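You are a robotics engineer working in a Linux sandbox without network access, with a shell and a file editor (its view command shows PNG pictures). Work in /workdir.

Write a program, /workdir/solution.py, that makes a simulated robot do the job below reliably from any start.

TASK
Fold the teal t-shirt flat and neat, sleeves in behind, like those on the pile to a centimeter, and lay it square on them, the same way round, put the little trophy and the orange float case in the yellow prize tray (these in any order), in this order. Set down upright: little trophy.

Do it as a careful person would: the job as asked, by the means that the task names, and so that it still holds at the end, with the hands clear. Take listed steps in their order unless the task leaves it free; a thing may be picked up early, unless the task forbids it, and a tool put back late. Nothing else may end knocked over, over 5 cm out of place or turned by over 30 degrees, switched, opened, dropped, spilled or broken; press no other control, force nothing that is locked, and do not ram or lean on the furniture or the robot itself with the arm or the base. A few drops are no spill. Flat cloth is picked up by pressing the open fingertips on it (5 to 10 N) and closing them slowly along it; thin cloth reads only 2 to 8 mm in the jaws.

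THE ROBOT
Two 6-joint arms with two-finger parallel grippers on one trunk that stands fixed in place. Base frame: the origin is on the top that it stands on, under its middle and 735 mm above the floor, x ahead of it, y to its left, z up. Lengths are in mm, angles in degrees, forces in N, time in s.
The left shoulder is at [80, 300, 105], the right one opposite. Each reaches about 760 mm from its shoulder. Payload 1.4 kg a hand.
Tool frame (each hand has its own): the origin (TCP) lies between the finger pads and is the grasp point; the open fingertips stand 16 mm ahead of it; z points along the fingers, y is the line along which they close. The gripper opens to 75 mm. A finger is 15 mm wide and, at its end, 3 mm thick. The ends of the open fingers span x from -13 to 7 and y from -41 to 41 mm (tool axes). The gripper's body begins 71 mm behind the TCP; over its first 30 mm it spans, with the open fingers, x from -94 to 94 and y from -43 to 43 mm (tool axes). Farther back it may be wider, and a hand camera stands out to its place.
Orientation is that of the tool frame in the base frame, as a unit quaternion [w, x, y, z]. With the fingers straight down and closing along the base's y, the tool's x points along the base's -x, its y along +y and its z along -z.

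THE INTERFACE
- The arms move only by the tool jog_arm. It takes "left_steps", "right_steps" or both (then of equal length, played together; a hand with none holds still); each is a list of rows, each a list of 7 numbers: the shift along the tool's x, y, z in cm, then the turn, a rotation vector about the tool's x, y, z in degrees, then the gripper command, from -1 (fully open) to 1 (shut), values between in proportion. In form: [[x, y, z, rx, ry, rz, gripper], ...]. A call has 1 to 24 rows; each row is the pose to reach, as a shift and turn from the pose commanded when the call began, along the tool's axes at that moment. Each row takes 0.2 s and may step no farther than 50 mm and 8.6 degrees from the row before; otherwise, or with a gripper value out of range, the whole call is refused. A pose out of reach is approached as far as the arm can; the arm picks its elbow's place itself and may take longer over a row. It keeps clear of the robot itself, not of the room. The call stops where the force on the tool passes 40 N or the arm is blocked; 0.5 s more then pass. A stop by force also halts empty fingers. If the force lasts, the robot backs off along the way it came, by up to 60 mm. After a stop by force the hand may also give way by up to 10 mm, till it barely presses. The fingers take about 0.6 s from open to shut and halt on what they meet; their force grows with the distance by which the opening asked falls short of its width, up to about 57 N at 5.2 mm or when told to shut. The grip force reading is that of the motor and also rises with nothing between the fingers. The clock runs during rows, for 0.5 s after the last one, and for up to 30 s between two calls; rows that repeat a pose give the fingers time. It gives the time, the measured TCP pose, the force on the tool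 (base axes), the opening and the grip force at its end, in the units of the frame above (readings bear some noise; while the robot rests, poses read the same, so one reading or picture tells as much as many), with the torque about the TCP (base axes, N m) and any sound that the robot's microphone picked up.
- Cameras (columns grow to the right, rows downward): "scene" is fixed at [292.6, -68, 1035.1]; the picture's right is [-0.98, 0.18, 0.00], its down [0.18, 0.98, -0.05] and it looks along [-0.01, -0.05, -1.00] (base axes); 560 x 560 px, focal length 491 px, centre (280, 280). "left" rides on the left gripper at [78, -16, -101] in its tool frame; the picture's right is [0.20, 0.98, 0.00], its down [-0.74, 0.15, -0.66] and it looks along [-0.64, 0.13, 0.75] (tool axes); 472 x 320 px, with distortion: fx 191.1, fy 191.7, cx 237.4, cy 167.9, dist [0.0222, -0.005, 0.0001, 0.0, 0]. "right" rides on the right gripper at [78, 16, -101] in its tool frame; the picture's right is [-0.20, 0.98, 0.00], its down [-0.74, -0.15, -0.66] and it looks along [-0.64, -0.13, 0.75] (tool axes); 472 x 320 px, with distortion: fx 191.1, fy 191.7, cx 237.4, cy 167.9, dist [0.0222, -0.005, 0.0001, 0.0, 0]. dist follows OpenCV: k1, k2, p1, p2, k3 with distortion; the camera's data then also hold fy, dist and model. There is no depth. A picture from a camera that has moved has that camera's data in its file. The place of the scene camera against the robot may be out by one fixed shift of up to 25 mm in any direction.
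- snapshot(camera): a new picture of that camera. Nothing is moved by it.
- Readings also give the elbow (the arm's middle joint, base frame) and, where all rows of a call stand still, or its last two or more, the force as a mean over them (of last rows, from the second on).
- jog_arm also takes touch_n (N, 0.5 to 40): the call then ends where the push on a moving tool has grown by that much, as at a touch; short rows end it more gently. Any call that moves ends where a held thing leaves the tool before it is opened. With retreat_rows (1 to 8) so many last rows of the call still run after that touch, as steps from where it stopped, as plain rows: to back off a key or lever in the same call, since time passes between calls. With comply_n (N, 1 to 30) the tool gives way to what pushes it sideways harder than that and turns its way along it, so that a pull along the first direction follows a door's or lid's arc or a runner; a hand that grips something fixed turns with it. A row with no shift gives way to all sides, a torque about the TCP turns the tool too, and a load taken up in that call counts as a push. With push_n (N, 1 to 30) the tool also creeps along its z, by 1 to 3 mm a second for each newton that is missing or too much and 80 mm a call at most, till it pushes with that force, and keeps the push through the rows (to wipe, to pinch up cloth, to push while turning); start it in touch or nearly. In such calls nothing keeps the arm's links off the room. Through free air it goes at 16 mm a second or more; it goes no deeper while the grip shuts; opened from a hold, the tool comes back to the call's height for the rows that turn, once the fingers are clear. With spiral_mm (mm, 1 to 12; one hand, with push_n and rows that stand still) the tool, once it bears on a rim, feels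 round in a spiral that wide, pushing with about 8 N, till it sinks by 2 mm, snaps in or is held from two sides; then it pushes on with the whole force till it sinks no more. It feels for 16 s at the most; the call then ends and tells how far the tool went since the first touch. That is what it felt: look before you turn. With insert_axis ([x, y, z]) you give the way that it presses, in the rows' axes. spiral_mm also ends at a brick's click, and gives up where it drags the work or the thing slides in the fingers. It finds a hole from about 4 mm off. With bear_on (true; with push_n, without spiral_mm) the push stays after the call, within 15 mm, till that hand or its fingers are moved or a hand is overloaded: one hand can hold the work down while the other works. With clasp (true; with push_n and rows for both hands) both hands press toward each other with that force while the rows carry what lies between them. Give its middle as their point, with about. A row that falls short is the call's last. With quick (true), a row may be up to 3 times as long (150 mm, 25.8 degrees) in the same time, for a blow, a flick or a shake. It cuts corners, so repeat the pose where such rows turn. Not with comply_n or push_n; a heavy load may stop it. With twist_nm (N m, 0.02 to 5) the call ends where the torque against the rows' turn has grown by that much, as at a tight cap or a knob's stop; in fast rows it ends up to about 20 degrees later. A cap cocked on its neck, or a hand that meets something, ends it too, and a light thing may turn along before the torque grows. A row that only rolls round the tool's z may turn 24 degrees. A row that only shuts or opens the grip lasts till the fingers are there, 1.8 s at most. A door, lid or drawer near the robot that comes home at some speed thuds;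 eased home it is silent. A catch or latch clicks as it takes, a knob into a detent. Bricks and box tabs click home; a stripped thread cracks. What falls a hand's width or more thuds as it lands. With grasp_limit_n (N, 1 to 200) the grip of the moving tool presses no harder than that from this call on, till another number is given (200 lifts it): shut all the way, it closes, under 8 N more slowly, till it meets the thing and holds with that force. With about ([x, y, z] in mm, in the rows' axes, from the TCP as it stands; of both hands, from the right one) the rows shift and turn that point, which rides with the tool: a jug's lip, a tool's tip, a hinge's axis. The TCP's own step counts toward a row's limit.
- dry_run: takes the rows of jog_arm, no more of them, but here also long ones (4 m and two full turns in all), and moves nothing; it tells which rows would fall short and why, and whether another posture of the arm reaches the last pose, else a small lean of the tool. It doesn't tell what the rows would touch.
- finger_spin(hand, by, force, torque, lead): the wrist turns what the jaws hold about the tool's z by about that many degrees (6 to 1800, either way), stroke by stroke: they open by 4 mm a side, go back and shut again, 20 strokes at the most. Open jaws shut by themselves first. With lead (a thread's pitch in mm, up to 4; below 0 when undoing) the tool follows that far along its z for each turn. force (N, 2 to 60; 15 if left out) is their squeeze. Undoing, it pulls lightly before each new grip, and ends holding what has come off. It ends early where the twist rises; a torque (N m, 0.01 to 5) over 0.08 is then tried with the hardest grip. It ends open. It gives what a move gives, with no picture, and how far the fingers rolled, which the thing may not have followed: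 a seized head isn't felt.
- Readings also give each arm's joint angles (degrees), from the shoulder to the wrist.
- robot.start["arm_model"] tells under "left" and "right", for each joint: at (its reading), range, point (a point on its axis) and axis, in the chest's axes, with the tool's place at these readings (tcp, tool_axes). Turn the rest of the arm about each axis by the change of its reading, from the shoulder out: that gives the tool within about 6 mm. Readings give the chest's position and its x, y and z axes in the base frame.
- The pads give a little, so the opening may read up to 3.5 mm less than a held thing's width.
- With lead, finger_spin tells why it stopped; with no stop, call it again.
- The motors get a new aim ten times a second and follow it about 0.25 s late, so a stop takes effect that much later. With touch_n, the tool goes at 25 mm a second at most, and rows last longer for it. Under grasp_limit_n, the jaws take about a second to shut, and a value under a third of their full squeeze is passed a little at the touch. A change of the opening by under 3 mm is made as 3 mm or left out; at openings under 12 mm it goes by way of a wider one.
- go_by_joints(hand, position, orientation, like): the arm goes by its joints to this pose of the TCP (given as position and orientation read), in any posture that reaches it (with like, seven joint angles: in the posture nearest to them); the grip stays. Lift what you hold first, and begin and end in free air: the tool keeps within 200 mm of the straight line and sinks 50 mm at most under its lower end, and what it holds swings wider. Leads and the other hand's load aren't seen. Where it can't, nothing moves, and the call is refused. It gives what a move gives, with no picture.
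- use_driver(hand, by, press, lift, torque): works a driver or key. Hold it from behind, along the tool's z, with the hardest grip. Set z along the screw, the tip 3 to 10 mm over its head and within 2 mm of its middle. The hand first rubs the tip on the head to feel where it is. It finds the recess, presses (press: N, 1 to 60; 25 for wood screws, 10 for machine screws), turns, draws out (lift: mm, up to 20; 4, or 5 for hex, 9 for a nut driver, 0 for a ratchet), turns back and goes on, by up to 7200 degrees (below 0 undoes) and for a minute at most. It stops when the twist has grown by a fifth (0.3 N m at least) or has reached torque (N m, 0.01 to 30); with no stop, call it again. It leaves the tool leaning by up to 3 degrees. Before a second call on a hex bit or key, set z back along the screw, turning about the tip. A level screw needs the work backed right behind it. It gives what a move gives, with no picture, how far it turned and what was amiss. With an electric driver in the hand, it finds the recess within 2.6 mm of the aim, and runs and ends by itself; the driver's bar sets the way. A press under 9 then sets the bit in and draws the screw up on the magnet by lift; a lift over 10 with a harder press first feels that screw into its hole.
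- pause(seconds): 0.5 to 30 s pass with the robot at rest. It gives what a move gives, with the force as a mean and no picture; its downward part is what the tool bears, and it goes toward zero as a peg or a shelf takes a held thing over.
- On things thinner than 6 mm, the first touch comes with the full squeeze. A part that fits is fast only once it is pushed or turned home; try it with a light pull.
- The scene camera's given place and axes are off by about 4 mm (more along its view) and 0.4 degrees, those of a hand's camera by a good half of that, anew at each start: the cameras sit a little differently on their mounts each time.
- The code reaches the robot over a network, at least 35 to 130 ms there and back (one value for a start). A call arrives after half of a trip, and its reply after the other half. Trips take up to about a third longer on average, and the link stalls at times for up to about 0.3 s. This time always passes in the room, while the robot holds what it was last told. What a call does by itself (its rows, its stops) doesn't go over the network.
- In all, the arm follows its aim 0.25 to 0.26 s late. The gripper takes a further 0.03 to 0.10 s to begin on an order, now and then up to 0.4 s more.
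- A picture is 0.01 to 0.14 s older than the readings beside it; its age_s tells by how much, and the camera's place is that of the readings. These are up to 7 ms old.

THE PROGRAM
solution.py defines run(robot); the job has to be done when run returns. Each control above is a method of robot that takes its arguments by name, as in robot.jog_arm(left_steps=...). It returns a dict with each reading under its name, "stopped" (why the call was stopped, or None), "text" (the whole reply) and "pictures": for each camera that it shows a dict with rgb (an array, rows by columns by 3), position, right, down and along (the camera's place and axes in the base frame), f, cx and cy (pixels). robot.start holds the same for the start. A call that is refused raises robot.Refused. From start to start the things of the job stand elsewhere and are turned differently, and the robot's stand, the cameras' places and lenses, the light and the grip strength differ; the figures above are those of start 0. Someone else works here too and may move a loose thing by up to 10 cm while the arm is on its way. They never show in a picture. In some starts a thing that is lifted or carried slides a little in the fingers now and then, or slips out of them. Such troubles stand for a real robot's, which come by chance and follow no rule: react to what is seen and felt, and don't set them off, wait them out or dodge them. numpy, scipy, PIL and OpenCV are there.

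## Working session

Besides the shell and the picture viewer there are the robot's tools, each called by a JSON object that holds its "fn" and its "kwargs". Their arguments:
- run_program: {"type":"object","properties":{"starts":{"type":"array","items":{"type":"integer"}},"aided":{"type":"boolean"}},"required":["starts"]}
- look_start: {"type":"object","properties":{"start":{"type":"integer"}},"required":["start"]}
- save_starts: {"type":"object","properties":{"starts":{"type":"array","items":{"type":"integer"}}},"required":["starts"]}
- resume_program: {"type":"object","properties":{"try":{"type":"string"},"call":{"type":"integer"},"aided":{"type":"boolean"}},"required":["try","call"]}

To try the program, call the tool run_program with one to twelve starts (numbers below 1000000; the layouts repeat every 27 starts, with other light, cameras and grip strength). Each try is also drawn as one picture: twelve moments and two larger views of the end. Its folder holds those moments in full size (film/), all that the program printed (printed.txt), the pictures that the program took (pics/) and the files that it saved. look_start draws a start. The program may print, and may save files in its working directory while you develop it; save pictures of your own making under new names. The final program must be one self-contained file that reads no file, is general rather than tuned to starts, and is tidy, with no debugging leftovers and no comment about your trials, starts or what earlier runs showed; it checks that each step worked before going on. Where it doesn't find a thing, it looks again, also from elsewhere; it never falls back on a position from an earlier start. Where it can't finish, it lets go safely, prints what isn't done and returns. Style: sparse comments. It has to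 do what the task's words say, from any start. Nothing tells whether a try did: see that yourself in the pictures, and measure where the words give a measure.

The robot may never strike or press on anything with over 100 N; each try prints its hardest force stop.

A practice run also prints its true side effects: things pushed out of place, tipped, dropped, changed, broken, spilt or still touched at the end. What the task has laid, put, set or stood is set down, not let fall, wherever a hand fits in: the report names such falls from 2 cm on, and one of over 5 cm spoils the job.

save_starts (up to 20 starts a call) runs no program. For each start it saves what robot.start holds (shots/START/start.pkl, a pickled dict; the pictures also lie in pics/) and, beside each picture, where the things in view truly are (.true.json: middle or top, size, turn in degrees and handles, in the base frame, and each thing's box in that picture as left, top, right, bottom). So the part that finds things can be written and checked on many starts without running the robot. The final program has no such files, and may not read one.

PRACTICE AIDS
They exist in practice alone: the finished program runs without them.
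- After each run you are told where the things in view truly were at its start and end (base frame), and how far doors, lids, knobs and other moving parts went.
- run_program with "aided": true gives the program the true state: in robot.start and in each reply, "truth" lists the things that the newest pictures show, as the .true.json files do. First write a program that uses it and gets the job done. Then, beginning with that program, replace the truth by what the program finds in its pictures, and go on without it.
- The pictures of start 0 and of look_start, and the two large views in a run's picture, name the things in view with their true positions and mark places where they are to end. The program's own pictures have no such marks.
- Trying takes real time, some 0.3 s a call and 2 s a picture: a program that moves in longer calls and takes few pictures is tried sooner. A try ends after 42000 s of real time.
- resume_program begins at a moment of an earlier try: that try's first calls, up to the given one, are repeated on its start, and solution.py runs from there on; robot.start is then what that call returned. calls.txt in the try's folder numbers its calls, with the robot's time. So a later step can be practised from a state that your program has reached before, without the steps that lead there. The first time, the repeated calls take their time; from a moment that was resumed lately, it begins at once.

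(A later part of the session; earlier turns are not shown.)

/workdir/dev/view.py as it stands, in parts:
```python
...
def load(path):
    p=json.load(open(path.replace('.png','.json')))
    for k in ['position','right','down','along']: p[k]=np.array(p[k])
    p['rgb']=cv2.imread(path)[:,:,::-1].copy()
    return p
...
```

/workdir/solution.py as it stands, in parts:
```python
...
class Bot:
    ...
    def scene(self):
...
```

{"fn": "run_program", "kwargs": {"starts": [119,125,131,124,111,133,121,112,109,110,113,116]}}

```text
start 119: the program ran to its end; ended at 295 s after 280 calls; force stops 0; side effects: none; picture: runs/056_start119/film.png
truly, at the start (base frame, mm): teal t-shirt middle [338.0, -19.0, 2.0], its own corners (two of the hem, then the upper outer ends) [[568.0, 149.0, 2.0], [571.0, -184.0, 2.0], [226.0, -272.0, 3.0], [221.0, 232.0, 3.0]], the middle of its top edge [135.0, -21.0, 2.0], 100% lying open; little trophy middle [404.0, -265.0, 26.0], turned 91.0 degrees; derby tray top [329.0, -350.0, 4.0], turned 88.0 degrees; orange float case middle [528.0, -273.0, 11.0], turned -147.0 degrees; folded teal t-shirt middle [409.0, 376.0, 31.0], turned 77.0 degrees; folded teal t-shirt middle [411.0, 375.0, 10.0], turned 74.0 degrees; yellow prize tray middle [329.0, -350.0, 14.0], turned 88.0 degrees; spoon case middle [392.0, 557.0, 8.0], turned 82.0 degrees; jig case middle [482.0, 560.0, 8.0], turned 96.0 degrees; flat box left side middle [399.0, 641.0, 2.0], turned to 0.0 degrees (shut 90.0, open 0.0); flat box left front ear middle [495.0, 641.0, 2.0], turned to -0.0 degrees (shut 90.0, open 0.0)
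truly, at the end (base frame, mm): teal t-shirt middle [416.0, 371.0, 53.0], its own corners (two of the hem, then the upper outer ends) [[334.0, 365.0, 50.0], [353.0, 421.0, 49.0], [386.0, 339.0, 51.0], [388.0, 420.0, 55.0]], the middle of its top edge [306.0, 414.0, 43.0], 29% lying open; little trophy middle [364.0, -351.0, 30.0], turned 89.0 degrees; derby tray top [329.0, -350.0, 4.0], turned 88.0 degrees; orange float case middle [303.0, -349.0, 15.0], turned 177.0 degrees; yellow prize tray middle [329.0, -350.0, 14.0], turned 88.0 degrees; folded teal t-shirt middle [409.0, 376.0, 31.0], turned 77.0 degrees
truly, parts that move: flat box left side turns from 90 (shut) to 0 (open) degrees: 0 at the start, 0 to 0 on the way, 0 at the end; flat box left front ear turns from 90 (shut) to 0 (open) degrees: -0 at the start, -0 to -0 on the way, -0 at the end; flat box left lid wing turns from 90 (shut) to 0 (open) degrees: 0 at the start, 0 to 0 on the way, 0 at the end; flat box lid turns from 90 (shut) to 0 (open) degrees: -0 at the start, -0 to -0 on the way, -0 at the end; flat box lid flap turns from 90 (shut) to 0 (open) degrees: 0 at the start, 0 to 0 on the way, 0 at the end; flat box left back ear turns from 90 (shut) to 0 (open) degrees: 0 at the start, 0 to 0 on the way, 0 at the end; flat box back wall turns from 90 (shut) to 0 (open) degrees: -0 at the start, -0 to -0 on the way, -0 at the end; flat box right lid wing turns from 90 (shut) to 0 (open) degrees: 0 at the start, 0 to 0 on the way, 0 at the end

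start 125: the program ran to its end; ended at 292 s after 270 calls; force stops 0; side effects: none; picture: runs/056_start125/film.png
truly, at the start (base frame, mm): teal t-shirt middle [293.0, 34.0, 2.0], its own corners (two of the hem, then the upper outer ends) [[524.0, 201.0, 2.0], [524.0, -132.0, 2.0], [178.0, -218.0, 3.0], [178.0, 286.0, 3.0]], the middle of its top edge [90.0, 34.0, 2.0], 100% lying open; little trophy middle [392.0, -277.0, 26.0], turned 141.0 degrees; derby tray top [230.0, -303.0, 4.0], turned 98.0 degrees; orange float case middle [493.0, -213.0, 11.0], turned 75.0 degrees; folded teal t-shirt middle [398.0, 437.0, 31.0], turned 100.0 degrees; folded teal t-shirt middle [399.0, 427.0, 10.0], turned 98.0 degrees; yellow prize tray middle [230.0, -303.0, 14.0], turned 98.0 degrees; jig case middle [432.0, 610.0, 8.0], turned 96.0 degrees; flat box left front ear middle [445.0, 691.0, 2.0], turned to -0.0 degrees (shut 90.0, open 0.0)
truly, at the end (base frame, mm): teal t-shirt middle [413.0, 430.0, 54.0], its own corners (two of the hem, then the upper outer ends) [[339.0, 387.0, 56.0], [338.0, 447.0, 50.0], [375.0, 373.0, 61.0], [395.0, 466.0, 52.0]], the middle of its top edge [299.0, 408.0, 43.0], 28% lying open; little trophy middle [276.0, -298.0, 30.0], turned -172.0 degrees; derby tray top [231.0, -304.0, 4.0], turned 98.0 degrees; orange float case middle [207.0, -308.0, 15.0], turned 37.0 degrees; yellow prize tray middle [231.0, -304.0, 14.0], turned 98.0 degrees
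truly, parts that move: flat box left front ear turns from 90 (shut) to 0 (open) degrees: -0 at the start, -0 to -0 on the way, -0 at the end; flat box left lid wing turns from 90 (shut) to 0 (open) degrees: 0 at the start, 0 to 0 on the way, 0 at the end; flat box left back ear turns from 90 (shut) to 0 (open) degrees: 0 at the start, 0 to 0 on the way, 0 at the end; flat box left side turns from 90 (shut) to 0 (open) degrees: 0 at the start, 0 to 0 on the way, 0 at the end; flat box lid turns from 90 (shut) to 0 (open) degrees: -0 at the start, -0 to -0 on the way, -0 at the end; flat box back wall turns from 90 (shut) to 0 (open) degrees: -0 at the start, -0 to -0 on the way, -0 at the end; flat box lid flap turns from 90 (shut) to 0 (open) degrees: 0 at the start, 0 to 0 on the way, 0 at the end; flat box front wall turns from 90 (shut) to 0 (open) degrees: -0 at the start, -0 to -0 on the way, -0 at the end

start 131: the program ran to its end; ended at 290 s after 261 calls; force stops 0; side effects: none; picture: runs/056_start131/film.png
truly, at the start (base frame, mm): teal t-shirt middle [306.0, -10.0, 2.0], its own corners (two of the hem, then the upper outer ends) [[537.0, 157.0, 2.0], [537.0, -176.0, 2.0], [191.0, -262.0, 3.0], [191.0, 242.0, 3.0]], the middle of its top edge [103.0, -10.0, 2.0], 100% lying open; little trophy middle [444.0, -355.0, 26.0], turned 144.0 degrees; derby tray top [270.0, -369.0, 4.0], turned 97.0 degrees; orange float case middle [529.0, -338.0, 11.0], turned -40.0 degrees; folded teal t-shirt middle [378.0, 389.0, 31.0], turned 107.0 degrees; folded teal t-shirt middle [379.0, 382.0, 10.0], turned 104.0 degrees; yellow prize tray middle [270.0, -369.0, 14.0], turned 97.0 degrees; spoon case middle [342.0, 557.0, 8.0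], turned 82.0 degrees; jig case middle [432.0, 560.0, 8.0], turned 96.0 degrees; sinker tin middle [252.0, 555.0, 8.0], turned 90.0 degrees; flat box left side middle [349.0, 641.0, 2.0], turned to 0.0 degrees (shut 90.0, open 0.0); flat box left front ear middle [445.0, 641.0, 2.0], turned to -0.0 degrees (shut 90.0, open 0.0)
truly, at the end (base frame, mm): teal t-shirt middle [394.0, 387.0, 55.0], its own corners (two of the hem, then the upper outer ends) [[322.0, 357.0, 51.0], [315.0, 393.0, 51.0], [401.0, 359.0, 52.0], [346.0, 419.0, 56.0]], the middle of its top edge [281.0, 362.0, 43.0], 27% lying open; little trophy middle [307.0, -363.0, 30.0], turned -173.0 degrees; derby tray top [270.0, -369.0, 4.0], turned 97.0 degrees; orange float case middle [247.0, -370.0, 15.0], turned 7.0 degrees; sinker tin middle [252.0, 555.0, 8.0], turned 90.0 degrees; yellow prize tray middle [270.0, -369.0, 14.0], turned 97.0 degrees; spoon case middle [342.0, 557.0, 8.0], turned 82.0 degrees; folded teal t-shirt middle [378.0, 389.0, 31.0], turned 107.0 degrees; folded teal t-shirt middle [379.0, 382.0, 10.0], turned 104.0 degrees; jig case middle [432.0, 560.0, 8.0], turned 96.0 degrees; flat box left front ear middle [445.0, 641.0, 2.0], turned to -0.0 degrees (shut 90.0, open 0.0)
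truly, parts that move: flat box left side turns from 90 (shut) to 0 (open) degrees: 0 at the start, 0 to 0 on the way, 0 at the end; flat box left front ear turns from 90 (shut) to 0 (open) degrees: -0 at the start, -0 to -0 on the way, -0 at the end; flat box front wall turns from 90 (shut) to 0 (open) degrees: -0 at the start, -0 to -0 on the way, -0 at the end; flat box lid turns from 90 (shut) to 0 (open) degrees: -0 at the start, -0 to -0 on the way, -0 at the end; flat box lid flap turns from 90 (shut) to 0 (open) degrees: 0 at the start, 0 to 0 on the way, 0 at the end; flat box left lid wing turns from 90 (shut) to 0 (open) degrees: 0 at the start, 0 to 0 on the way, 0 at the end; flat box left back ear turns from 90 (shut) to 0 (open) degrees: 0 at the start, 0 to 0 on the way, 0 at the end; flat box back wall turns from 90 (shut) to 0 (open) degrees: -0 at the start, -0 to -0 on the way, -0 at the end

start 124: the program ran to its end; ended at 78 s after 81 calls; force stops 0; side effects: none; picture: runs/056_start124/film.png
truly, at the start (base frame, mm): teal t-shirt middle [356.0, -60.0, 2.0], its own corners (two of the hem, then the upper outer ends) [[587.0, 107.0, 2.0], [587.0, -226.0, 2.0], [241.0, -312.0, 3.0], [241.0, 192.0, 3.0]], the middle of its top edge [153.0, -60.0, 2.0], 100% lying open; little trophy middle [422.0, -282.0, 26.0], turned 106.0 degrees; derby tray top [270.0, -409.0, 4.0], turned 95.0 degrees; orange float case middle [503.0, -276.0, 11.0], turned 30.0 degrees; folded teal t-shirt middle [287.0, 323.0, 31.0], turned 89.0 degrees; folded teal t-shirt middle [289.0, 322.0, 10.0], turned 86.0 degrees; yellow prize tray middle [270.0, -409.0, 14.0], turned 95.0 degrees; spoon case middle [392.0, 507.0, 8.0], turned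 82.0 degrees; sinker tin middle [302.0, 505.0, 8.0], turned 90.0 degrees; jig case middle [482.0, 510.0, 8.0], turned 96.0 degrees; flat box left side middle [399.0, 591.0, 2.0], turned to 0.0 degrees (shut 90.0, open 0.0); flat box left back ear middle [305.0, 591.0, 2.0], turned to 0.0 degrees (shut 90.0, open 0.0); flat box left front ear middle [495.0, 591.0, 2.0], turned to -0.0 degrees (shut 90.0, open 0.0); flat box middle [399.0, 705.0, 2.0], turned 90.0 degrees; flat box front wall middle [493.0, 705.0, 2.0], turned to -0.0 degrees (shut 90.0, open 0.0); flat box wall top middle [519.0, 705.0, 2.0], turned to -0.0 degrees (shut 90.0, open 0.0)
truly, at the end (base frame, mm): teal t-shirt middle [356.0, -60.0, 2.0], its own corners (two of the hem, then the upper outer ends) [[587.0, 107.0, 2.0], [587.0, -226.0, 2.0], [241.0, -312.0, 3.0], [241.0, 192.0, 3.0]], the middle of its top edge [153.0, -60.0, 2.0], 100% lying open; little trophy middle [302.0, -411.0, 30.0], turned 94.0 degrees; derby tray top [270.0, -409.0, 4.0], turned 95.0 degrees; orange float case middle [245.0, -413.0, 15.0], turned 5.0 degrees; yellow prize tray middle [270.0, -409.0, 14.0], turned 95.0 degrees; sinker tin middle [302.0, 505.0, 8.0], turned 90.0 degrees; flat box left back ear middle [305.0, 591.0, 2.0], turned to 0.0 degrees (shut 90.0, open 0.0); folded teal t-shirt middle [287.0, 323.0, 31.0], turned 89.0 degrees; folded teal t-shirt middle [289.0, 322.0, 10.0], turned 86.0 degrees; spoon case middle [392.0, 507.0, 8.0], turned 82.0 degrees; flat box left side middle [399.0, 591.0, 2.0], turned to 0.0 degrees (shut 90.0, open 0.0); flat box middle [399.0, 705.0, 2.0], turned 90.0 degrees; jig case middle [482.0, 510.0, 8.0], turned 96.0 degrees; flat box left front ear middle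 [495.0, 591.0, 2.0], turned to -0.0 degrees (shut 90.0, open 0.0); flat box front wall middle [493.0, 705.0, 2.0], turned to -0.0 degrees (shut 90.0, open 0.0)
truly, parts that move: flat box left side turns from 90 (shut) to 0 (open) degrees: 0 at the start, 0 to 0 on the way, 0 at the end; flat box left back ear turns from 90 (shut) to 0 (open) degrees: 0 at the start, 0 to 0 on the way, 0 at the end; flat box left front ear turns from 90 (shut) to 0 (open) degrees: -0 at the start, -0 to -0 on the way, -0 at the end; flat box front wall turns from 90 (shut) to 0 (open) degrees: -0 at the start, -0 to -0 on the way, -0 at the end; flat box wall top turns from 90 (shut) to 0 (open) degrees: -0 at the start, -0 to -0 on the way, -0 at the end
Not done, the t-shirt: the open t-shirt was not found

start 111: the program ran to its end; ended at 294 s after 276 calls; force stops 0; side effects: none; picture: runs/056_start111/film.png
truly, at the start (base frame, mm): teal t-shirt middle [356.0, -110.0, 2.0], its own corners (two of the hem, then the upper outer ends) [[587.0, 57.0, 2.0], [587.0, -276.0, 2.0], [241.0, -362.0, 3.0], [241.0, 142.0, 3.0]], the middle of its top edge [153.0, -110.0, 2.0], 100% lying open; little trophy middle [447.0, -472.0, 26.0], turned -104.0 degrees; derby tray top [283.0, -436.0, 4.0], turned 79.0 degrees; orange float case middle [411.0, -371.0, 11.0], turned 102.0 degrees; folded teal t-shirt middle [328.0, 306.0, 31.0], turned 96.0 degrees; folded teal t-shirt middle [328.0, 299.0, 10.0], turned 94.0 degrees; spoon case middle [392.0, 457.0, 8.0], turned 82.0 degrees; jig case middle [482.0, 460.0, 8.0], turned 96.0 degrees; sinker tin middle [302.0, 455.0, 8.0], turned 90.0 degrees; yellow prize tray middle [283.0, -436.0, 14.0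], turned 79.0 degrees; flat box left side middle [399.0, 541.0, 2.0], turned to 0.0 degrees (shut 90.0, open 0.0); flat box left back ear middle [305.0, 541.0, 2.0], turned to 0.0 degrees (shut 90.0, open 0.0); flat box left front ear middle [495.0, 541.0, 2.0], turned to -0.0 degrees (shut 90.0, open 0.0); flat box middle [399.0, 655.0, 2.0], turned 90.0 degrees; flat box front wall middle [493.0, 655.0, 2.0], turned to -0.0 degrees (shut 90.0, open 0.0); flat box wall top middle [519.0, 655.0, 2.0], turned to -0.0 degrees (shut 90.0, open 0.0)
truly, at the end (base frame, mm): teal t-shirt middle [341.0, 304.0, 55.0], its own corners (two of the hem, then the upper outer ends) [[250.0, 271.0, 52.0], [245.0, 305.0, 55.0], [343.0, 266.0, 47.0], [309.0, 340.0, 56.0]], the middle of its top edge [235.0, 299.0, 50.0], 26% lying open; little trophy middle [253.0, -431.0, 30.0], turned -103.0 degrees; derby tray top [283.0, -436.0, 4.0], turned 79.0 degrees; orange float case middle [306.0, -441.0, 15.0], turned 169.0 degrees; yellow prize tray middle [283.0, -436.0, 14.0], turned 79.0 degrees; folded teal t-shirt middle [328.0, 306.0, 31.0], turned 97.0 degrees; spoon case middle [392.0, 457.0, 8.0], turned 82.0 degrees; folded teal t-shirt middle [328.0, 299.0, 10.0], turned 94.0 degrees
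truly, parts that move: flat box left side turns from 90 (shut) to 0 (open) degrees: 0 at the start, 0 to 0 on the way, 0 at the end; flat box left back ear turns from 90 (shut) to 0 (open) degrees: 0 at the start, 0 to 0 on the way, 0 at the end; flat box left front ear turns from 90 (shut) to 0 (open) degrees: -0 at the start, -0 to -0 on the way, -0 at the end; flat box front wall turns from 90 (shut) to 0 (open) degrees: -0 at the start, -0 to -0 on the way, -0 at the end; flat box wall top turns from 90 (shut) to 0 (open) degrees: -0 at the start, -0 to -0 on the way, -0 at the end; flat box left lid wing turns from 90 (shut) to 0 (open) degrees: 0 at the start, 0 to 0 on the way, 0 at the end; flat box lid turns from 90 (shut) to 0 (open) degrees: -0 at the start, -0 to -0 on the way, -0 at the end; flat box lid flap turns from 90 (shut) to 0 (open) degrees: 0 at the start, 0 to 0 on the way, 0 at the end
Not done, the t-shirt: it is folded to 217 by 184 mm, unlike those on the pile

start 133: the program ran to its end; ended at 309 s after 269 calls; force stops 0; side effects: none; picture: runs/056_start133/film.png
truly, at the start (base frame, mm): teal t-shirt middle [306.0, -60.0, 2.0], its own corners (two of the hem, then the upper outer ends) [[537.0, 107.0, 2.0], [537.0, -226.0, 2.0], [191.0, -312.0, 3.0], [191.0, 192.0, 3.0]], the middle of its top edge [103.0, -60.0, 2.0], 100% lying open; little trophy middle [387.0, -324.0, 26.0], turned 96.0 degrees; derby tray top [233.0, -408.0, 4.0], turned 84.0 degrees; orange float case middle [515.0, -294.0, 11.0], turned 125.0 degrees; folded teal t-shirt middle [286.0, 328.0, 31.0], turned 99.0 degrees; folded teal t-shirt middle [286.0, 320.0, 10.0], turned 96.0 degrees; yellow prize tray middle [233.0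, -408.0, 14.0], turned 84.0 degrees; jig case middle [432.0, 510.0, 8.0], turned 96.0 degrees; spoon case middle [342.0, 507.0, 8.0], turned 82.0 degrees; flat box left front ear middle [445.0, 591.0, 2.0], turned to -0.0 degrees (shut 90.0, open 0.0); flat box left side middle [349.0, 591.0, 2.0], turned to 0.0 degrees (shut 90.0, open 0.0); flat box front wall middle [443.0, 705.0, 2.0], turned to -0.0 degrees (shut 90.0, open 0.0); flat box middle [349.0, 705.0, 2.0], turned 90.0 degrees; flat box wall top middle [469.0, 705.0, 2.0], turned to -0.0 degrees (shut 90.0, open 0.0); flat box inner wall middle [494.0, 705.0, 2.0], turned to 0.0 degrees (shut 90.0, open 0.0)
truly, at the end (base frame, mm): teal t-shirt middle [301.0, 322.0, 54.0], its own corners (two of the hem, then the upper outer ends) [[226.0, 286.0, 50.0], [227.0, 333.0, 53.0], [314.0, 325.0, 47.0], [259.0, 361.0, 56.0]], the middle of its top edge [189.0, 309.0, 43.0], 28% lying open; little trophy middle [266.0, -404.0, 30.0], turned 84.0 degrees; derby tray top [233.0, -408.0, 4.0], turned 84.0 degrees; orange float case middle [211.0, -399.0, 15.0], turned 174.0 degrees; yellow prize tray middle [233.0, -408.0, 14.0], turned 84.0 degrees
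truly, parts that move: flat box left front ear turns from 90 (shut) to 0 (open) degrees: -0 at the start, -0 to -0 on the way, -0 at the end; flat box left side turns from 90 (shut) to 0 (open) degrees: 0 at the start, 0 to 0 on the way, 0 at the end; flat box front wall turns from 90 (shut) to 0 (open) degrees: -0 at the start, -0 to -0 on the way, -0 at the end; flat box wall top turns from 90 (shut) to 0 (open) degrees: -0 at the start, -0 to -0 on the way, -0 at the end; flat box inner wall turns from 90 (shut) to 0 (open) degrees: 0 at the start, 0 to 0 on the way, 0 at the end; flat box left lid wing turns from 90 (shut) to 0 (open) degrees: 0 at the start, 0 to 0 on the way, 0 at the end; flat box left back ear turns from 90 (shut) to 0 (open) degrees: 0 at the start, 0 to 0 on the way, 0 at the end; flat box lid turns from 90 (shut) to 0 (open) degrees: -0 at the start, -0 to -0 on the way, -0 at the end

start 121: the program ran to its end; ended at 300 s after 278 calls; force stops 0; side effects: none; picture: runs/056_start121/film.png
truly, at the start (base frame, mm): teal t-shirt middle [353.0, -114.0, 2.0], its own corners (two of the hem, then the upper outer ends) [[583.0, 54.0, 2.0], [586.0, -278.0, 2.0], [240.0, -367.0, 3.0], [236.0, 137.0, 3.0]], the middle of its top edge [150.0, -116.0, 2.0], 100% lying open; little trophy middle [445.0, -415.0, 26.0], turned 154.0 degrees; derby tray top [265.0, -459.0, 4.0], turned 89.0 degrees; orange float case middle [520.0, -470.0, 11.0], turned -55.0 degrees; folded teal t-shirt middle [383.0, 281.0, 31.0], turned 84.0 degrees; folded teal t-shirt middle [385.0, 283.0, 10.0], turned 82.0 degrees; sinker tin middle [352.0, 455.0, 8.0], turned 90.0 degrees; spoon case middle [442.0, 457.0, 8.0], turned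 82.0 degrees; yellow prize tray middle [265.0, -459.0, 14.0], turned 89.0 degrees; jig case middle [532.0, 460.0, 8.0], turned 96.0 degrees; flat box left back ear middle [355.0, 541.0, 2.0], turned to 0.0 degrees (shut 90.0, open 0.0); flat box left side middle [449.0, 541.0, 2.0], turned to 0.0 degrees (shut 90.0, open 0.0); flat box left front ear middle [545.0, 541.0, 2.0], turned to -0.0 degrees (shut 90.0, open 0.0); flat box back wall middle [354.0, 655.0, 2.0], turned to -0.0 degrees (shut 90.0, open 0.0); flat box middle [449.0, 655.0, 2.0], turned 90.0 degrees; flat box front wall middle [543.0, 655.0, 2.0], turned to -0.0 degrees (shut 90.0, open 0.0)
truly, at the end (base frame, mm): teal t-shirt middle [400.0, 274.0, 55.0], its own corners (two of the hem, then the upper outer ends) [[321.0, 257.0, 52.0], [323.0, 289.0, 56.0], [397.0, 246.0, 56.0], [361.0, 322.0, 55.0]], the middle of its top edge [284.0, 280.0, 43.0], 26% lying open; little trophy middle [302.0, -459.0, 30.0], turned -180.0 degrees; derby tray top [265.0, -459.0, 4.0], turned 88.0 degrees; orange float case middle [236.0, -455.0, 15.0], turned -5.0 degrees; yellow prize tray middle [265.0, -459.0, 14.0], turned 88.0 degrees; folded teal t-shirt middle [383.0, 281.0, 31.0], turned 84.0 degrees; folded teal t-shirt middle [385.0, 283.0, 10.0], turned 82.0 degrees
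truly, parts that move: flat box left back ear turns from 90 (shut) to 0 (open) degrees: 0 at the start, 0 to 0 on the way, 0 at the end; flat box left side turns from 90 (shut) to 0 (open) degrees: 0 at the start, 0 to 0 on the way, 0 at the end; flat box left front ear turns from 90 (shut) to 0 (open) degrees: -0 at the start, -0 to -0 on the way, -0 at the end; flat box back wall turns from 90 (shut) to 0 (open) degrees: -0 at the start, -0 to -0 on the way, -0 at the end; flat box front wall turns from 90 (shut) to 0 (open) degrees: -0 at the start, -0 to -0 on the way, -0 at the end; flat box left lid wing turns from 90 (shut) to 0 (open) degrees: 0 at the start, 0 to 0 on the way, 0 at the end; flat box lid flap turns from 90 (shut) to 0 (open) degrees: 0 at the start, 0 to 0 on the way, 0 at the end; flat box lid turns from 90 (shut) to 0 (open) degrees: -0 at the start, -0 to -0 on the way, -0 at the end

start 112: the program ran to its end; ended at 309 s after 265 calls; force stops 0; side effects: none; picture: runs/056_start112/film.png
truly, at the start (base frame, mm): teal t-shirt middle [385.0, -16.0, 2.0], its own corners (two of the hem, then the upper outer ends) [[613.0, 155.0, 2.0], [620.0, -178.0, 2.0], [277.0, -270.0, 5.0], [265.0, 234.0, 3.0]], the middle of its top edge [182.0, -20.0, 2.0], 100% lying open; little trophy middle [447.0, -241.0, 26.0], turned 66.0 degrees; derby tray top [326.0, -326.0, 4.0], turned 91.0 degrees; orange float case middle [494.0, -390.0, 11.0], turned 125.0 degrees; folded teal t-shirt middle [464.0, 398.0, 31.0], turned 94.0 degrees; folded teal t-shirt middle [463.0, 393.0, 10.0], turned 91.0 degrees; sinker tin middle [352.0, 555.0, 8.0], turned 90.0 degrees; spoon case middle [442.0, 557.0, 8.0], turned 82.0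 degrees; jig case middle [532.0, 560.0, 8.0], turned 96.0 degrees; yellow prize tray middle [326.0, -326.0, 14.0], turned 91.0 degrees; flat box left back ear middle [355.0, 641.0, 2.0], turned to 0.0 degrees (shut 90.0, open 0.0); flat box left side middle [449.0, 641.0, 2.0], turned to 0.0 degrees (shut 90.0, open 0.0); flat box left front ear middle [545.0, 641.0, 2.0], turned to -0.0 degrees (shut 90.0, open 0.0)
truly, at the end (base frame, mm): teal t-shirt middle [478.0, 399.0, 55.0], its own corners (two of the hem, then the upper outer ends) [[399.0, 383.0, 52.0], [399.0, 418.0, 54.0], [443.0, 353.0, 67.0], [490.0, 398.0, 46.0]], the middle of its top edge [365.0, 390.0, 43.0], 27% lying open; little trophy middle [362.0, -325.0, 30.0], turned 91.0 degrees; derby tray top [326.0, -326.0, 4.0], turned 91.0 degrees; orange float case middle [302.0, -327.0, 15.0], turned -179.0 degrees; yellow prize tray middle [326.0, -326.0, 14.0], turned 91.0 degrees; folded teal t-shirt middle [464.0, 398.0, 31.0], turned 94.0 degrees; folded teal t-shirt middle [463.0, 393.0, 10.0], turned 91.0 degrees
truly, parts that move: flat box left back ear turns from 90 (shut) to 0 (open) degrees: 0 at the start, 0 to 0 on the way, 0 at the end; flat box left side turns from 90 (shut) to 0 (open) degrees: 0 at the start, 0 to 0 on the way, 0 at the end; flat box left front ear turns from 90 (shut) to 0 (open) degrees: -0 at the start, -0 to -0 on the way, -0 at the end; flat box lid flap turns from 90 (shut) to 0 (open) degrees: 0 at the start, 0 to 0 on the way, 0 at the end; flat box left lid wing turns from 90 (shut) to 0 (open) degrees: 0 at the start, 0 to 0 on the way, 0 at the end; flat box lid turns from 90 (shut) to 0 (open) degrees: -0 at the start, -0 to -0 on the way, -0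 at the end; flat box back wall turns from 90 (shut) to 0 (open) degrees: -0 at the start, -0 to -0 on the way, -0 at the end; flat box front wall turns from 90 (shut) to 0 (open) degrees: -0 at the start, -0 to -0 on the way, -0 at the end

start 109: the program ran to its end; ended at 294 s after 260 calls; force stops 0; side effects: none; picture: runs/056_start109/film.png
truly, at the start (base frame, mm): teal t-shirt middle [424.0, -116.0, 2.0], its own corners (two of the hem, then the upper outer ends) [[654.0, 52.0, 2.0], [657.0, -281.0, 2.0], [311.0, -369.0, 3.0], [307.0, 135.0, 3.0]], the middle of its top edge [221.0, -117.0, 2.0], 100% lying open; little trophy middle [446.0, -376.0, 26.0], turned 111.0 degrees; derby tray top [287.0, -437.0, 4.0], turned 79.0 degrees; orange float case middle [530.0, -442.0, 11.0], turned -148.0 degrees; folded teal t-shirt middle [444.0, 287.0, 31.0], turned 84.0 degrees; folded teal t-shirt middle [445.0, 289.0, 10.0], turned 82.0 degrees; sinker tin middle [352.0, 455.0, 8.0], turned 90.0 degrees; spoon case middle [442.0, 457.0, 8.0], turned 82.0 degrees; jig case middle [532.0, 460.0, 8.0], turned 96.0 degrees; yellow prize tray middle [287.0, -437.0, 14.0], turned 79.0 degrees; flat box left back ear middle [355.0, 541.0, 2.0], turned to 0.0 degrees (shut 90.0, open 0.0); flat box left side middle [449.0, 541.0, 2.0], turned to 0.0 degrees (shut 90.0, open 0.0); flat box left front ear middle [545.0, 541.0, 2.0], turned to -0.0 degrees (shut 90.0, open 0.0); flat box back wall middle [354.0, 655.0, 2.0], turned to -0.0 degrees (shut 90.0, open 0.0); flat box middle [449.0, 655.0, 2.0], turned 90.0 degrees; flat box front wall middle [543.0, 655.0, 2.0], turned to -0.0 degrees (shut 90.0, open 0.0)
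truly, at the end (base frame, mm): teal t-shirt middle [458.0, 284.0, 54.0], its own corners (two of the hem, then the upper outer ends) [[384.0, 269.0, 52.0], [391.0, 313.0, 52.0], [417.0, 234.0, 51.0], [420.0, 332.0, 55.0]], the middle of its top edge [340.0, 301.0, 43.0], 29% lying open; little trophy middle [324.0, -444.0, 30.0], turned 81.0 degrees; derby tray top [287.0, -437.0, 4.0], turned 79.0 degrees; orange float case middle [262.0, -432.0, 15.0], turned 169.0 degrees; yellow prize tray middle [287.0, -437.0, 14.0], turned 79.0 degrees; box leaflet middle [53.0, 655.0, 133.0], turned 90.0 degrees; folded teal t-shirt middle [445.0, 289.0, 10.0], turned 82.0 degrees
truly, parts that move: flat box left back ear turns from 90 (shut) to 0 (open) degrees: 0 at the start, 0 to 0 on the way, 0 at the end; flat box left side turns from 90 (shut) to 0 (open) degrees: 0 at the start, 0 to 0 on the way, 0 at the end; flat box left front ear turns from 90 (shut) to 0 (open) degrees: -0 at the start, -0 to -0 on the way, -0 at the end; flat box back wall turns from 90 (shut) to 0 (open) degrees: -0 at the start, -0 to -0 on the way, -0 at the end; flat box front wall turns from 90 (shut) to 0 (open) degrees: -0 at the start, -0 to -0 on the way, -0 at the end; flat box left lid wing turns from 90 (shut) to 0 (open) degrees: 0 at the start, 0 to 0 on the way, 0 at the end; flat box lid turns from 90 (shut) to 0 (open) degrees: -0 at the start, -0 to -0 on the way, -0 at the end; flat box right back ear turns from 90 (shut) to 0 (open) degrees: 0 at the start, 0 to 0 on the way, 0 at the end

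start 110: the program ran to its end; ended at 366 s after 341 calls; force stops 0; side effects: none; picture: runs/056_start110/film.png
truly, at the start (base frame, mm): teal t-shirt middle [380.0, -17.0, 2.0], its own corners (two of the hem, then the upper outer ends) [[616.0, 144.0, 2.0], [607.0, -189.0, 2.0], [258.0, -266.0, 3.0], [272.0, 238.0, 3.0]], the middle of its top edge [177.0, -12.0, 2.0], 100% lying open; little trophy middle [511.0, -269.0, 26.0], turned -44.0 degrees; derby tray top [361.0, -326.0, 4.0], turned 91.0 degrees; orange float case middle [493.0, -370.0, 11.0], turned -48.0 degrees; yellow prize tray middle [361.0, -326.0, 14.0], turned 91.0 degrees; folded teal t-shirt middle [340.0, 391.0, 31.0], turned 106.0 degrees; folded teal t-shirt middle [341.0, 382.0, 10.0], turned 103.0 degrees; spoon case middle [392.0, 557.0, 8.0], turned 82.0 degrees; jig case middle [482.0, 560.0, 8.0], turned 96.0 degrees; flat box left side middle [399.0, 641.0, 2.0], turned to 0.0 degrees (shut 90.0, open 0.0); flat box left front ear middle [495.0, 641.0, 2.0], turned to -0.0 degrees (shut 90.0, open 0.0)
truly, at the end (base frame, mm): teal t-shirt middle [354.0, 392.0, 55.0], its own corners (two of the hem, then the upper outer ends) [[294.0, 356.0, 50.0], [278.0, 396.0, 51.0], [354.0, 354.0, 51.0], [299.0, 415.0, 56.0]], the middle of its top edge [238.0, 372.0, 43.0], 28% lying open; little trophy middle [339.0, -328.0, 30.0], turned -89.0 degrees; derby tray top [364.0, -328.0, 4.0], turned 91.0 degrees; orange float case middle [391.0, -328.0, 15.0], turned -1.0 degrees; folded teal t-shirt middle [341.0, 382.0, 10.0], turned 103.0 degrees; yellow prize tray middle [364.0, -328.0, 14.0], turned 91.0 degrees
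truly, parts that move: flat box left side turns from 90 (shut) to 0 (open) degrees: 0 at the start, 0 to 0 on the way, 0 at the end; flat box left front ear turns from 90 (shut) to 0 (open) degrees: -0 at the start, -0 to -0 on the way, -0 at the end; flat box left lid wing turns from 90 (shut) to 0 (open) degrees: 0 at the start, 0 to 0 on the way, 0 at the end; flat box lid turns from 90 (shut) to 0 (open) degrees: -0 at the start, -0 to -0 on the way, -0 at the end; flat box lid flap turns from 90 (shut) to 0 (open) degrees: 0 at the start, 0 to 0 on the way, 0 at the end; flat box back wall turns from 90 (shut) to 0 (open) degrees: -0 at the start, -0 to -0 on the way, -0 at the end; flat box right lid wing turns from 90 (shut) to 0 (open) degrees: 0 at the start, 0 to 0 on the way, 0 at the end; flat box left back ear turns from 90 (shut) to 0 (open) degrees: 0 at the start, 0 to 0 on the way, 0 at the end

start 113: the program ran to its end; ended at 316 s after 276 calls; force stops 0; side effects: none; picture: runs/056_start113/film.png
truly, at the start (base frame, mm): teal t-shirt middle [306.0, -60.0, 2.0], its own corners (two of the hem, then the upper outer ends) [[537.0, 107.0, 2.0], [537.0, -226.0, 2.0], [191.0, -312.0, 3.0], [191.0, 192.0, 3.0]], the middle of its top edge [103.0, -60.0, 2.0], 100% lying open; little trophy middle [477.0, -285.0, 26.0], turned 128.0 degrees; derby tray top [223.0, -402.0, 4.0], turned 106.0 degrees; orange float case middle [490.0, -402.0, 11.0], turned 153.0 degrees; folded teal t-shirt middle [336.0, 343.0, 31.0], turned 83.0 degrees; folded teal t-shirt middle [337.0, 345.0, 10.0], turned 80.0 degrees; jig case middle [432.0, 510.0, 8.0], turned 96.0 degrees; yellow prize tray middle [223.0, -402.0, 14.0],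 turned 106.0 degrees; spoon case middle [342.0, 507.0, 8.0], turned 82.0 degrees; flat box left side middle [349.0, 591.0, 2.0], turned to 0.0 degrees (shut 90.0, open 0.0); flat box left front ear middle [445.0, 591.0, 2.0], turned to -0.0 degrees (shut 90.0, open 0.0); flat box front wall middle [443.0, 705.0, 2.0], turned to -0.0 degrees (shut 90.0, open 0.0); flat box middle [349.0, 705.0, 2.0], turned 90.0 degrees; flat box wall top middle [469.0, 705.0, 2.0], turned to -0.0 degrees (shut 90.0, open 0.0); flat box inner wall middle [494.0, 705.0, 2.0], turned to 0.0 degrees (shut 90.0, open 0.0)
truly, at the end (base frame, mm): teal t-shirt middle [350.0, 336.0, 54.0], its own corners (two of the hem, then the upper outer ends) [[276.0, 314.0, 52.0], [276.0, 370.0, 54.0], [317.0, 297.0, 51.0], [301.0, 379.0, 63.0]], the middle of its top edge [233.0, 344.0, 43.0], 28% lying open; little trophy middle [258.0, -391.0, 30.0], turned 106.0 degrees; derby tray top [223.0, -402.0, 4.0], turned 106.0 degrees; orange float case middle [201.0, -407.0, 15.0], turned -164.0 degrees; yellow prize tray middle [223.0, -402.0, 14.0], turned 106.0 degrees; folded teal t-shirt middle [337.0, 345.0, 10.0], turned 80.0 degrees
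truly, parts that move: flat box left side turns from 90 (shut) to 0 (open) degrees: 0 at the start, 0 to 0 on the way, 0 at the end; flat box left front ear turns from 90 (shut) to 0 (open) degrees: -0 at the start, -0 to -0 on the way, -0 at the end; flat box front wall turns from 90 (shut) to 0 (open) degrees: -0 at the start, -0 to -0 on the way, -0 at the end; flat box wall top turns from 90 (shut) to 0 (open) degrees: -0 at the start, -0 to -0 on the way, -0 at the end; flat box inner wall turns from 90 (shut) to 0 (open) degrees: 0 at the start, 0 to 0 on the way, 0 at the end; flat box left lid wing turns from 90 (shut) to 0 (open) degrees: 0 at the start, 0 to 0 on the way, 0 at the end; flat box left back ear turns from 90 (shut) to 0 (open) degrees: 0 at the start, 0 to 0 on the way, 0 at the end; flat box lid turns from 90 (shut) to 0 (open) degrees: -0 at the start, -0 to -0 on the way, -0 at the end

start 116: the program ran to its end; ended at 287 s after 268 calls; force stops 0; side effects: none; picture: runs/056_start116/film.png
truly, at the start (base frame, mm): teal t-shirt middle [362.0, -67.0, 2.0], its own corners (two of the hem, then the upper outer ends) [[593.0, 100.0, 2.0], [594.0, -233.0, 2.0], [249.0, -319.0, 2.0], [247.0, 185.0, 3.0]], the middle of its top edge [159.0, -67.0, 2.0], 100% lying open; little trophy middle [452.0, -261.0, 26.0], turned 55.0 degrees; derby tray top [329.0, -391.0, 4.0], turned 82.0 degrees; orange float case middle [553.0, -437.0, 11.0], turned -86.0 degrees; folded teal t-shirt middle [432.0, 340.0, 31.0], turned 84.0 degrees; folded teal t-shirt middle [434.0, 342.0, 10.0], turned 82.0 degrees; spoon case middle [392.0, 507.0, 8.0], turned 82.0 degrees; sinker tin middle [302.0, 505.0, 8.0], turned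 90.0 degrees; jig case middle [482.0, 510.0, 8.0], turned 96.0 degrees; yellow prize tray middle [329.0, -391.0, 14.0], turned 82.0 degrees; flat box left side middle [399.0, 591.0, 2.0], turned to 0.0 degrees (shut 90.0, open 0.0); flat box left front ear middle [495.0, 591.0, 2.0], turned to -0.0 degrees (shut 90.0, open 0.0); flat box middle [399.0, 705.0, 2.0], turned 90.0 degrees; flat box front wall middle [493.0, 705.0, 2.0], turned to -0.0 degrees (shut 90.0, open 0.0); flat box wall top middle [519.0, 705.0, 2.0], turned to -0.0 degrees (shut 90.0, open 0.0); flat box inner wall middle [544.0, 705.0, 2.0], turned to 0.0 degrees (shut 90.0, open 0.0)
truly, at the end (base frame, mm): teal t-shirt middle [445.0, 340.0, 55.0], its own corners (two of the hem, then the upper outer ends) [[359.0, 315.0, 49.0], [370.0, 374.0, 52.0], [418.0, 291.0, 50.0], [423.0, 379.0, 56.0]], the middle of its top edge [333.0, 355.0, 43.0], 27% lying open; little trophy middle [366.0, -398.0, 30.0], turned 81.0 degrees; derby tray top [329.0, -392.0, 4.0], turned 82.0 degrees; orange float case middle [325.0, -393.0, 15.0], turned -98.0 degrees; sinker tin middle [302.0, 505.0, 8.0], turned 90.0 degrees; yellow prize tray middle [329.0, -392.0, 14.0], turned 82.0 degrees; spoon case middle [392.0, 507.0, 8.0], turned 82.0 degrees; flat box left side middle [399.0, 591.0, 2.0], turned to 0.0 degrees (shut 90.0, open 0.0); folded teal t-shirt middle [432.0, 341.0, 31.0], turned 85.0 degrees; folded teal t-shirt middle [434.0, 342.0, 10.0], turned 82.0 degrees; jig case middle [482.0, 510.0, 8.0], turned 96.0 degrees; flat box left front ear middle [495.0, 591.0, 2.0], turned to -0.0 degrees (shut 90.0, open 0.0)
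truly, parts that move: flat box left side turns from 90 (shut) to 0 (open) degrees: 0 at the start, 0 to 0 on the way, 0 at the end; flat box left front ear turns from 90 (shut) to 0 (open) degrees: -0 at the start, -0 to -0 on the way, -0 at the end; flat box front wall turns from 90 (shut) to 0 (open) degrees: -0 at the start, -0 to -0 on the way, -0 at the end; flat box wall top turns from 90 (shut) to 0 (open) degrees: -0 at the start, -0 to -0 on the way, -0 at the end; flat box inner wall turns from 90 (shut) to 0 (open) degrees: 0 at the start, 0 to 0 on the way, 0 at the end; flat box left lid wing turns from 90 (shut) to 0 (open) degrees: 0 at the start, 0 to 0 on the way, 0 at the end; flat box left back ear turns from 90 (shut) to 0 (open) degrees: 0 at the start, 0 to 0 on the way, 0 at the end; flat box lid turns from 90 (shut) to 0 (open) degrees: -0 at the start, -0 to -0 on the way, -0 at the end
```

```bash
cd /workdir; cp solution.py dev/final_056.py; ls runs/056_start124/pics | head -6; ls runs/056_start111/pics | wc -l; python3 - <<'E'
import cv2,glob
f=sorted(glob.glob('/workdir/runs/056_start124/pics/*scene.png'))
print(f[:3])
import numpy as np
cv2.imwrite('/workdir/dev/o.png',np.hstack([cv2.imread(x) for x in f[:2]]))
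E
```

```text
000_left.json
000_left.png
000_right.json
000_right.png
000_scene.json
000_scene.png
172
['/workdir/runs/056_start124/pics/000_scene.png', '/workdir/runs/056_start124/pics/003_scene.png', '/workdir/runs/056_start124/pics/006_scene.png']
```

View /workdir/dev/o.png

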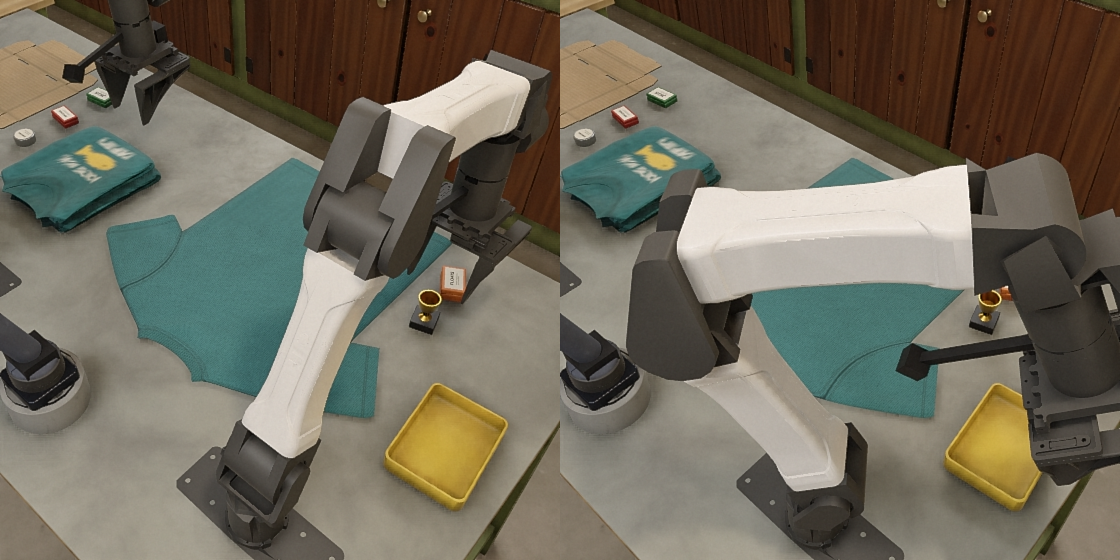

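```bash
cd /workdir; python3 - <<'E'
import json,glob
import numpy as np
np.set_printoptions(precision=2,suppress=True)
seen={}
for f in sorted(glob.glob('/workdir/runs/*/pics/000_scene.json'))+glob.glob('/workdir/shots/*/pics/000_scene.json'):
    s=int(f.split('/')[3].split('start')[-1]); d=json.load(open(f))
    seen[s]=d
print(len(seen))
for s,d in sorted(seen.items(),key=lambda x:x[1]['along'][2])[-14:]: print(s,s%27,np.round(d['position']),np.array(d['along']),d['f'])
E
```

```text
67
29 2 [534.  83. 968.] [-0.28 -0.27 -0.92] 573.1
4 4 [ 161. -417.  971.] [ 0.23  0.31 -0.92] 633.5
22 22 [  48.   19. 1024.] [ 0.39 -0.12 -0.91] 588.1
18 18 [ 635. -126. 1012.] [-0.4  -0.09 -0.91] 592.4
23 23 [308. 224. 963.] [-0.02 -0.42 -0.91] 752.3
32 5 [  41.  112. 1005.] [ 0.33 -0.26 -0.91] 564.4
2 2 [527. 165. 951.] [-0.26 -0.35 -0.9 ] 601.1
25 25 [486. 106. 989.] [-0.28 -0.34 -0.9 ] 612.4
56 2 [569. 131. 948.] [-0.31 -0.32 -0.9 ] 581.7
65 11 [306. 265. 931.] [ 0.01 -0.47 -0.88] 769.3
24 24 [580.  84. 949.] [-0.36 -0.29 -0.88] 564.4
10 10 [ 721.  213. 1250.] [-0.37 -0.3  -0.88] 769.3
133 25 [252. 429. 864.] [ 0.01 -0.53 -0.85] 580.8
124 16 [-167. -540.  726.] [ 0.51  0.46 -0.73] 672.5
```

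{"fn": "save_starts", "kwargs": {"starts": [200,201,202,203,204,205,206,207,208,209,210,211,212,213,214,215,216,217,218,219]}}

```text
shots/200: start.pkl, pics/000_scene.true.json, pics/000_right.true.json, pics/000_left.true.json
shots/201: start.pkl, pics/000_scene.true.json, pics/000_right.true.json, pics/000_left.true.json
shots/202: start.pkl, pics/000_scene.true.json, pics/000_right.true.json, pics/000_left.true.json
shots/203: start.pkl, pics/000_scene.true.json, pics/000_right.true.json, pics/000_left.true.json
shots/204: start.pkl, pics/000_scene.true.json, pics/000_right.true.json, pics/000_left.true.json
shots/205: start.pkl, pics/000_scene.true.json, pics/000_right.true.json, pics/000_left.true.json
shots/206: start.pkl, pics/000_scene.true.json, pics/000_right.true.json, pics/000_left.true.json
shots/207: start.pkl, pics/000_scene.true.json, pics/000_right.true.json, pics/000_left.true.json
shots/208: start.pkl, pics/000_scene.true.json, pics/000_right.true.json, pics/000_left.true.json
shots/209: start.pkl, pics/000_scene.true.json, pics/000_right.true.json, pics/000_left.true.json
shots/210: start.pkl, pics/000_scene.true.json, pics/000_right.true.json, pics/000_left.true.json
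shots/211: start.pkl, pics/000_scene.true.json, pics/000_right.true.json, pics/000_left.true.json
shots/212: start.pkl, pics/000_scene.true.json, pics/000_right.true.json, pics/000_left.true.json
shots/213: start.pkl, pics/000_scene.true.json, pics/000_right.true.json, pics/000_left.true.json
shots/214: start.pkl, pics/000_scene.true.json, pics/000_right.true.json, pics/000_left.true.json
shots/215: start.pkl, pics/000_scene.true.json, pics/000_right.true.json, pics/000_left.true.json
shots/216: start.pkl, pics/000_scene.true.json, pics/000_right.true.json, pics/000_left.true.json
shots/217: start.pkl, pics/000_scene.true.json, pics/000_right.true.json, pics/000_left.true.json
shots/218: start.pkl, pics/000_scene.true.json, pics/000_right.true.json, pics/000_left.true.json
shots/219: start.pkl, pics/000_scene.true.json, pics/000_right.true.json, pics/000_left.true.json
```

{"fn": "save_starts", "kwargs": {"starts": [220,221,222,223,224,225,226,227,228,229,230,231,232,233,234,235,236,237,238,239]}}

```text
shots/220: start.pkl, pics/000_scene.true.json, pics/000_right.true.json, pics/000_left.true.json
shots/221: start.pkl, pics/000_scene.true.json, pics/000_right.true.json, pics/000_left.true.json
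shots/222: start.pkl, pics/000_scene.true.json, pics/000_right.true.json, pics/000_left.true.json
shots/223: start.pkl, pics/000_scene.true.json, pics/000_right.true.json, pics/000_left.true.json
shots/224: start.pkl, pics/000_scene.true.json, pics/000_right.true.json, pics/000_left.true.json
shots/225: start.pkl, pics/000_scene.true.json, pics/000_right.true.json, pics/000_left.true.json
shots/226: start.pkl, pics/000_scene.true.json, pics/000_right.true.json, pics/000_left.true.json
shots/227: start.pkl, pics/000_scene.true.json, pics/000_right.true.json, pics/000_left.true.json
shots/228: start.pkl, pics/000_scene.true.json, pics/000_right.true.json, pics/000_left.true.json
shots/229: start.pkl, pics/000_scene.true.json, pics/000_right.true.json, pics/000_left.true.json
shots/230: start.pkl, pics/000_scene.true.json, pics/000_right.true.json, pics/000_left.true.json
shots/231: start.pkl, pics/000_scene.true.json, pics/000_right.true.json, pics/000_left.true.json
shots/232: start.pkl, pics/000_scene.true.json, pics/000_right.true.json, pics/000_left.true.json
shots/233: start.pkl, pics/000_scene.true.json, pics/000_right.true.json, pics/000_left.true.json
shots/234: start.pkl, pics/000_scene.true.json, pics/000_right.true.json, pics/000_left.true.json
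shots/235: start.pkl, pics/000_scene.true.json, pics/000_right.true.json, pics/000_left.true.json
shots/236: start.pkl, pics/000_scene.true.json, pics/000_right.true.json, pics/000_left.true.json
shots/237: start.pkl, pics/000_scene.true.json, pics/000_right.true.json, pics/000_left.true.json
shots/238: start.pkl, pics/000_scene.true.json, pics/000_right.true.json, pics/000_left.true.json
shots/239: start.pkl, pics/000_scene.true.json, pics/000_right.true.json, pics/000_left.true.json
```

{"fn": "save_starts", "kwargs": {"starts": [240,241,242,243,244,245,246,247,248,249,250,251,252,253,254,255,256,257,258,259]}}

```text
shots/240: start.pkl, pics/000_scene.true.json, pics/000_right.true.json, pics/000_left.true.json
shots/241: start.pkl, pics/000_scene.true.json, pics/000_right.true.json, pics/000_left.true.json
shots/242: start.pkl, pics/000_scene.true.json, pics/000_right.true.json, pics/000_left.true.json
shots/243: start.pkl, pics/000_scene.true.json, pics/000_right.true.json, pics/000_left.true.json
shots/244: start.pkl, pics/000_scene.true.json, pics/000_right.true.json, pics/000_left.true.json
shots/245: start.pkl, pics/000_scene.true.json, pics/000_right.true.json, pics/000_left.true.json
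shots/246: start.pkl, pics/000_scene.true.json, pics/000_right.true.json, pics/000_left.true.json
shots/247: start.pkl, pics/000_scene.true.json, pics/000_right.true.json, pics/000_left.true.json
shots/248: start.pkl, pics/000_scene.true.json, pics/000_right.true.json, pics/000_left.true.json
shots/249: start.pkl, pics/000_scene.true.json, pics/000_right.true.json, pics/000_left.true.json
shots/250: start.pkl, pics/000_scene.true.json, pics/000_right.true.json, pics/000_left.true.json
shots/251: start.pkl, pics/000_scene.true.json, pics/000_right.true.json, pics/000_left.true.json
shots/252: start.pkl, pics/000_scene.true.json, pics/000_right.true.json, pics/000_left.true.json
shots/253: start.pkl, pics/000_scene.true.json, pics/000_right.true.json, pics/000_left.true.json
shots/254: start.pkl, pics/000_scene.true.json, pics/000_right.true.json, pics/000_left.true.json
shots/255: start.pkl, pics/000_scene.true.json, pics/000_right.true.json, pics/000_left.true.json
shots/256: start.pkl, pics/000_scene.true.json, pics/000_right.true.json, pics/000_left.true.json
shots/257: start.pkl, pics/000_scene.true.json, pics/000_right.true.json, pics/000_left.true.json
shots/258: start.pkl, pics/000_scene.true.json, pics/000_right.true.json, pics/000_left.true.json
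shots/259: start.pkl, pics/000_scene.true.json, pics/000_right.true.json, pics/000_left.true.json
```

{"fn": "save_starts", "kwargs": {"starts": [260,261,262,263,264,265,266,267,268,269,270,271,272,273,274,275,276,277,278,279]}}

```text
shots/260: start.pkl, pics/000_scene.true.json, pics/000_right.true.json, pics/000_left.true.json
shots/261: start.pkl, pics/000_scene.true.json, pics/000_right.true.json, pics/000_left.true.json
shots/262: start.pkl, pics/000_scene.true.json, pics/000_right.true.json, pics/000_left.true.json
shots/263: start.pkl, pics/000_scene.true.json, pics/000_right.true.json, pics/000_left.true.json
shots/264: start.pkl, pics/000_scene.true.json, pics/000_right.true.json, pics/000_left.true.json
shots/265: start.pkl, pics/000_scene.true.json, pics/000_right.true.json, pics/000_left.true.json
shots/266: start.pkl, pics/000_scene.true.json, pics/000_right.true.json, pics/000_left.true.json
shots/267: start.pkl, pics/000_scene.true.json, pics/000_right.true.json, pics/000_left.true.json
shots/268: start.pkl, pics/000_scene.true.json, pics/000_right.true.json, pics/000_left.true.json
shots/269: start.pkl, pics/000_scene.true.json, pics/000_right.true.json, pics/000_left.true.json
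shots/270: start.pkl, pics/000_scene.true.json, pics/000_right.true.json, pics/000_left.true.json
shots/271: start.pkl, pics/000_scene.true.json, pics/000_right.true.json, pics/000_left.true.json
shots/272: start.pkl, pics/000_scene.true.json, pics/000_right.true.json, pics/000_left.true.json
shots/273: start.pkl, pics/000_scene.true.json, pics/000_right.true.json, pics/000_left.true.json
shots/274: start.pkl, pics/000_scene.true.json, pics/000_right.true.json, pics/000_left.true.json
shots/275: start.pkl, pics/000_scene.true.json, pics/000_right.true.json, pics/000_left.true.json
shots/276: start.pkl, pics/000_scene.true.json, pics/000_right.true.json, pics/000_left.true.json
shots/277: start.pkl, pics/000_scene.true.json, pics/000_right.true.json, pics/000_left.true.json
shots/278: start.pkl, pics/000_scene.true.json, pics/000_right.true.json, pics/000_left.true.json
shots/279: start.pkl, pics/000_scene.true.json, pics/000_right.true.json, pics/000_left.true.json
```

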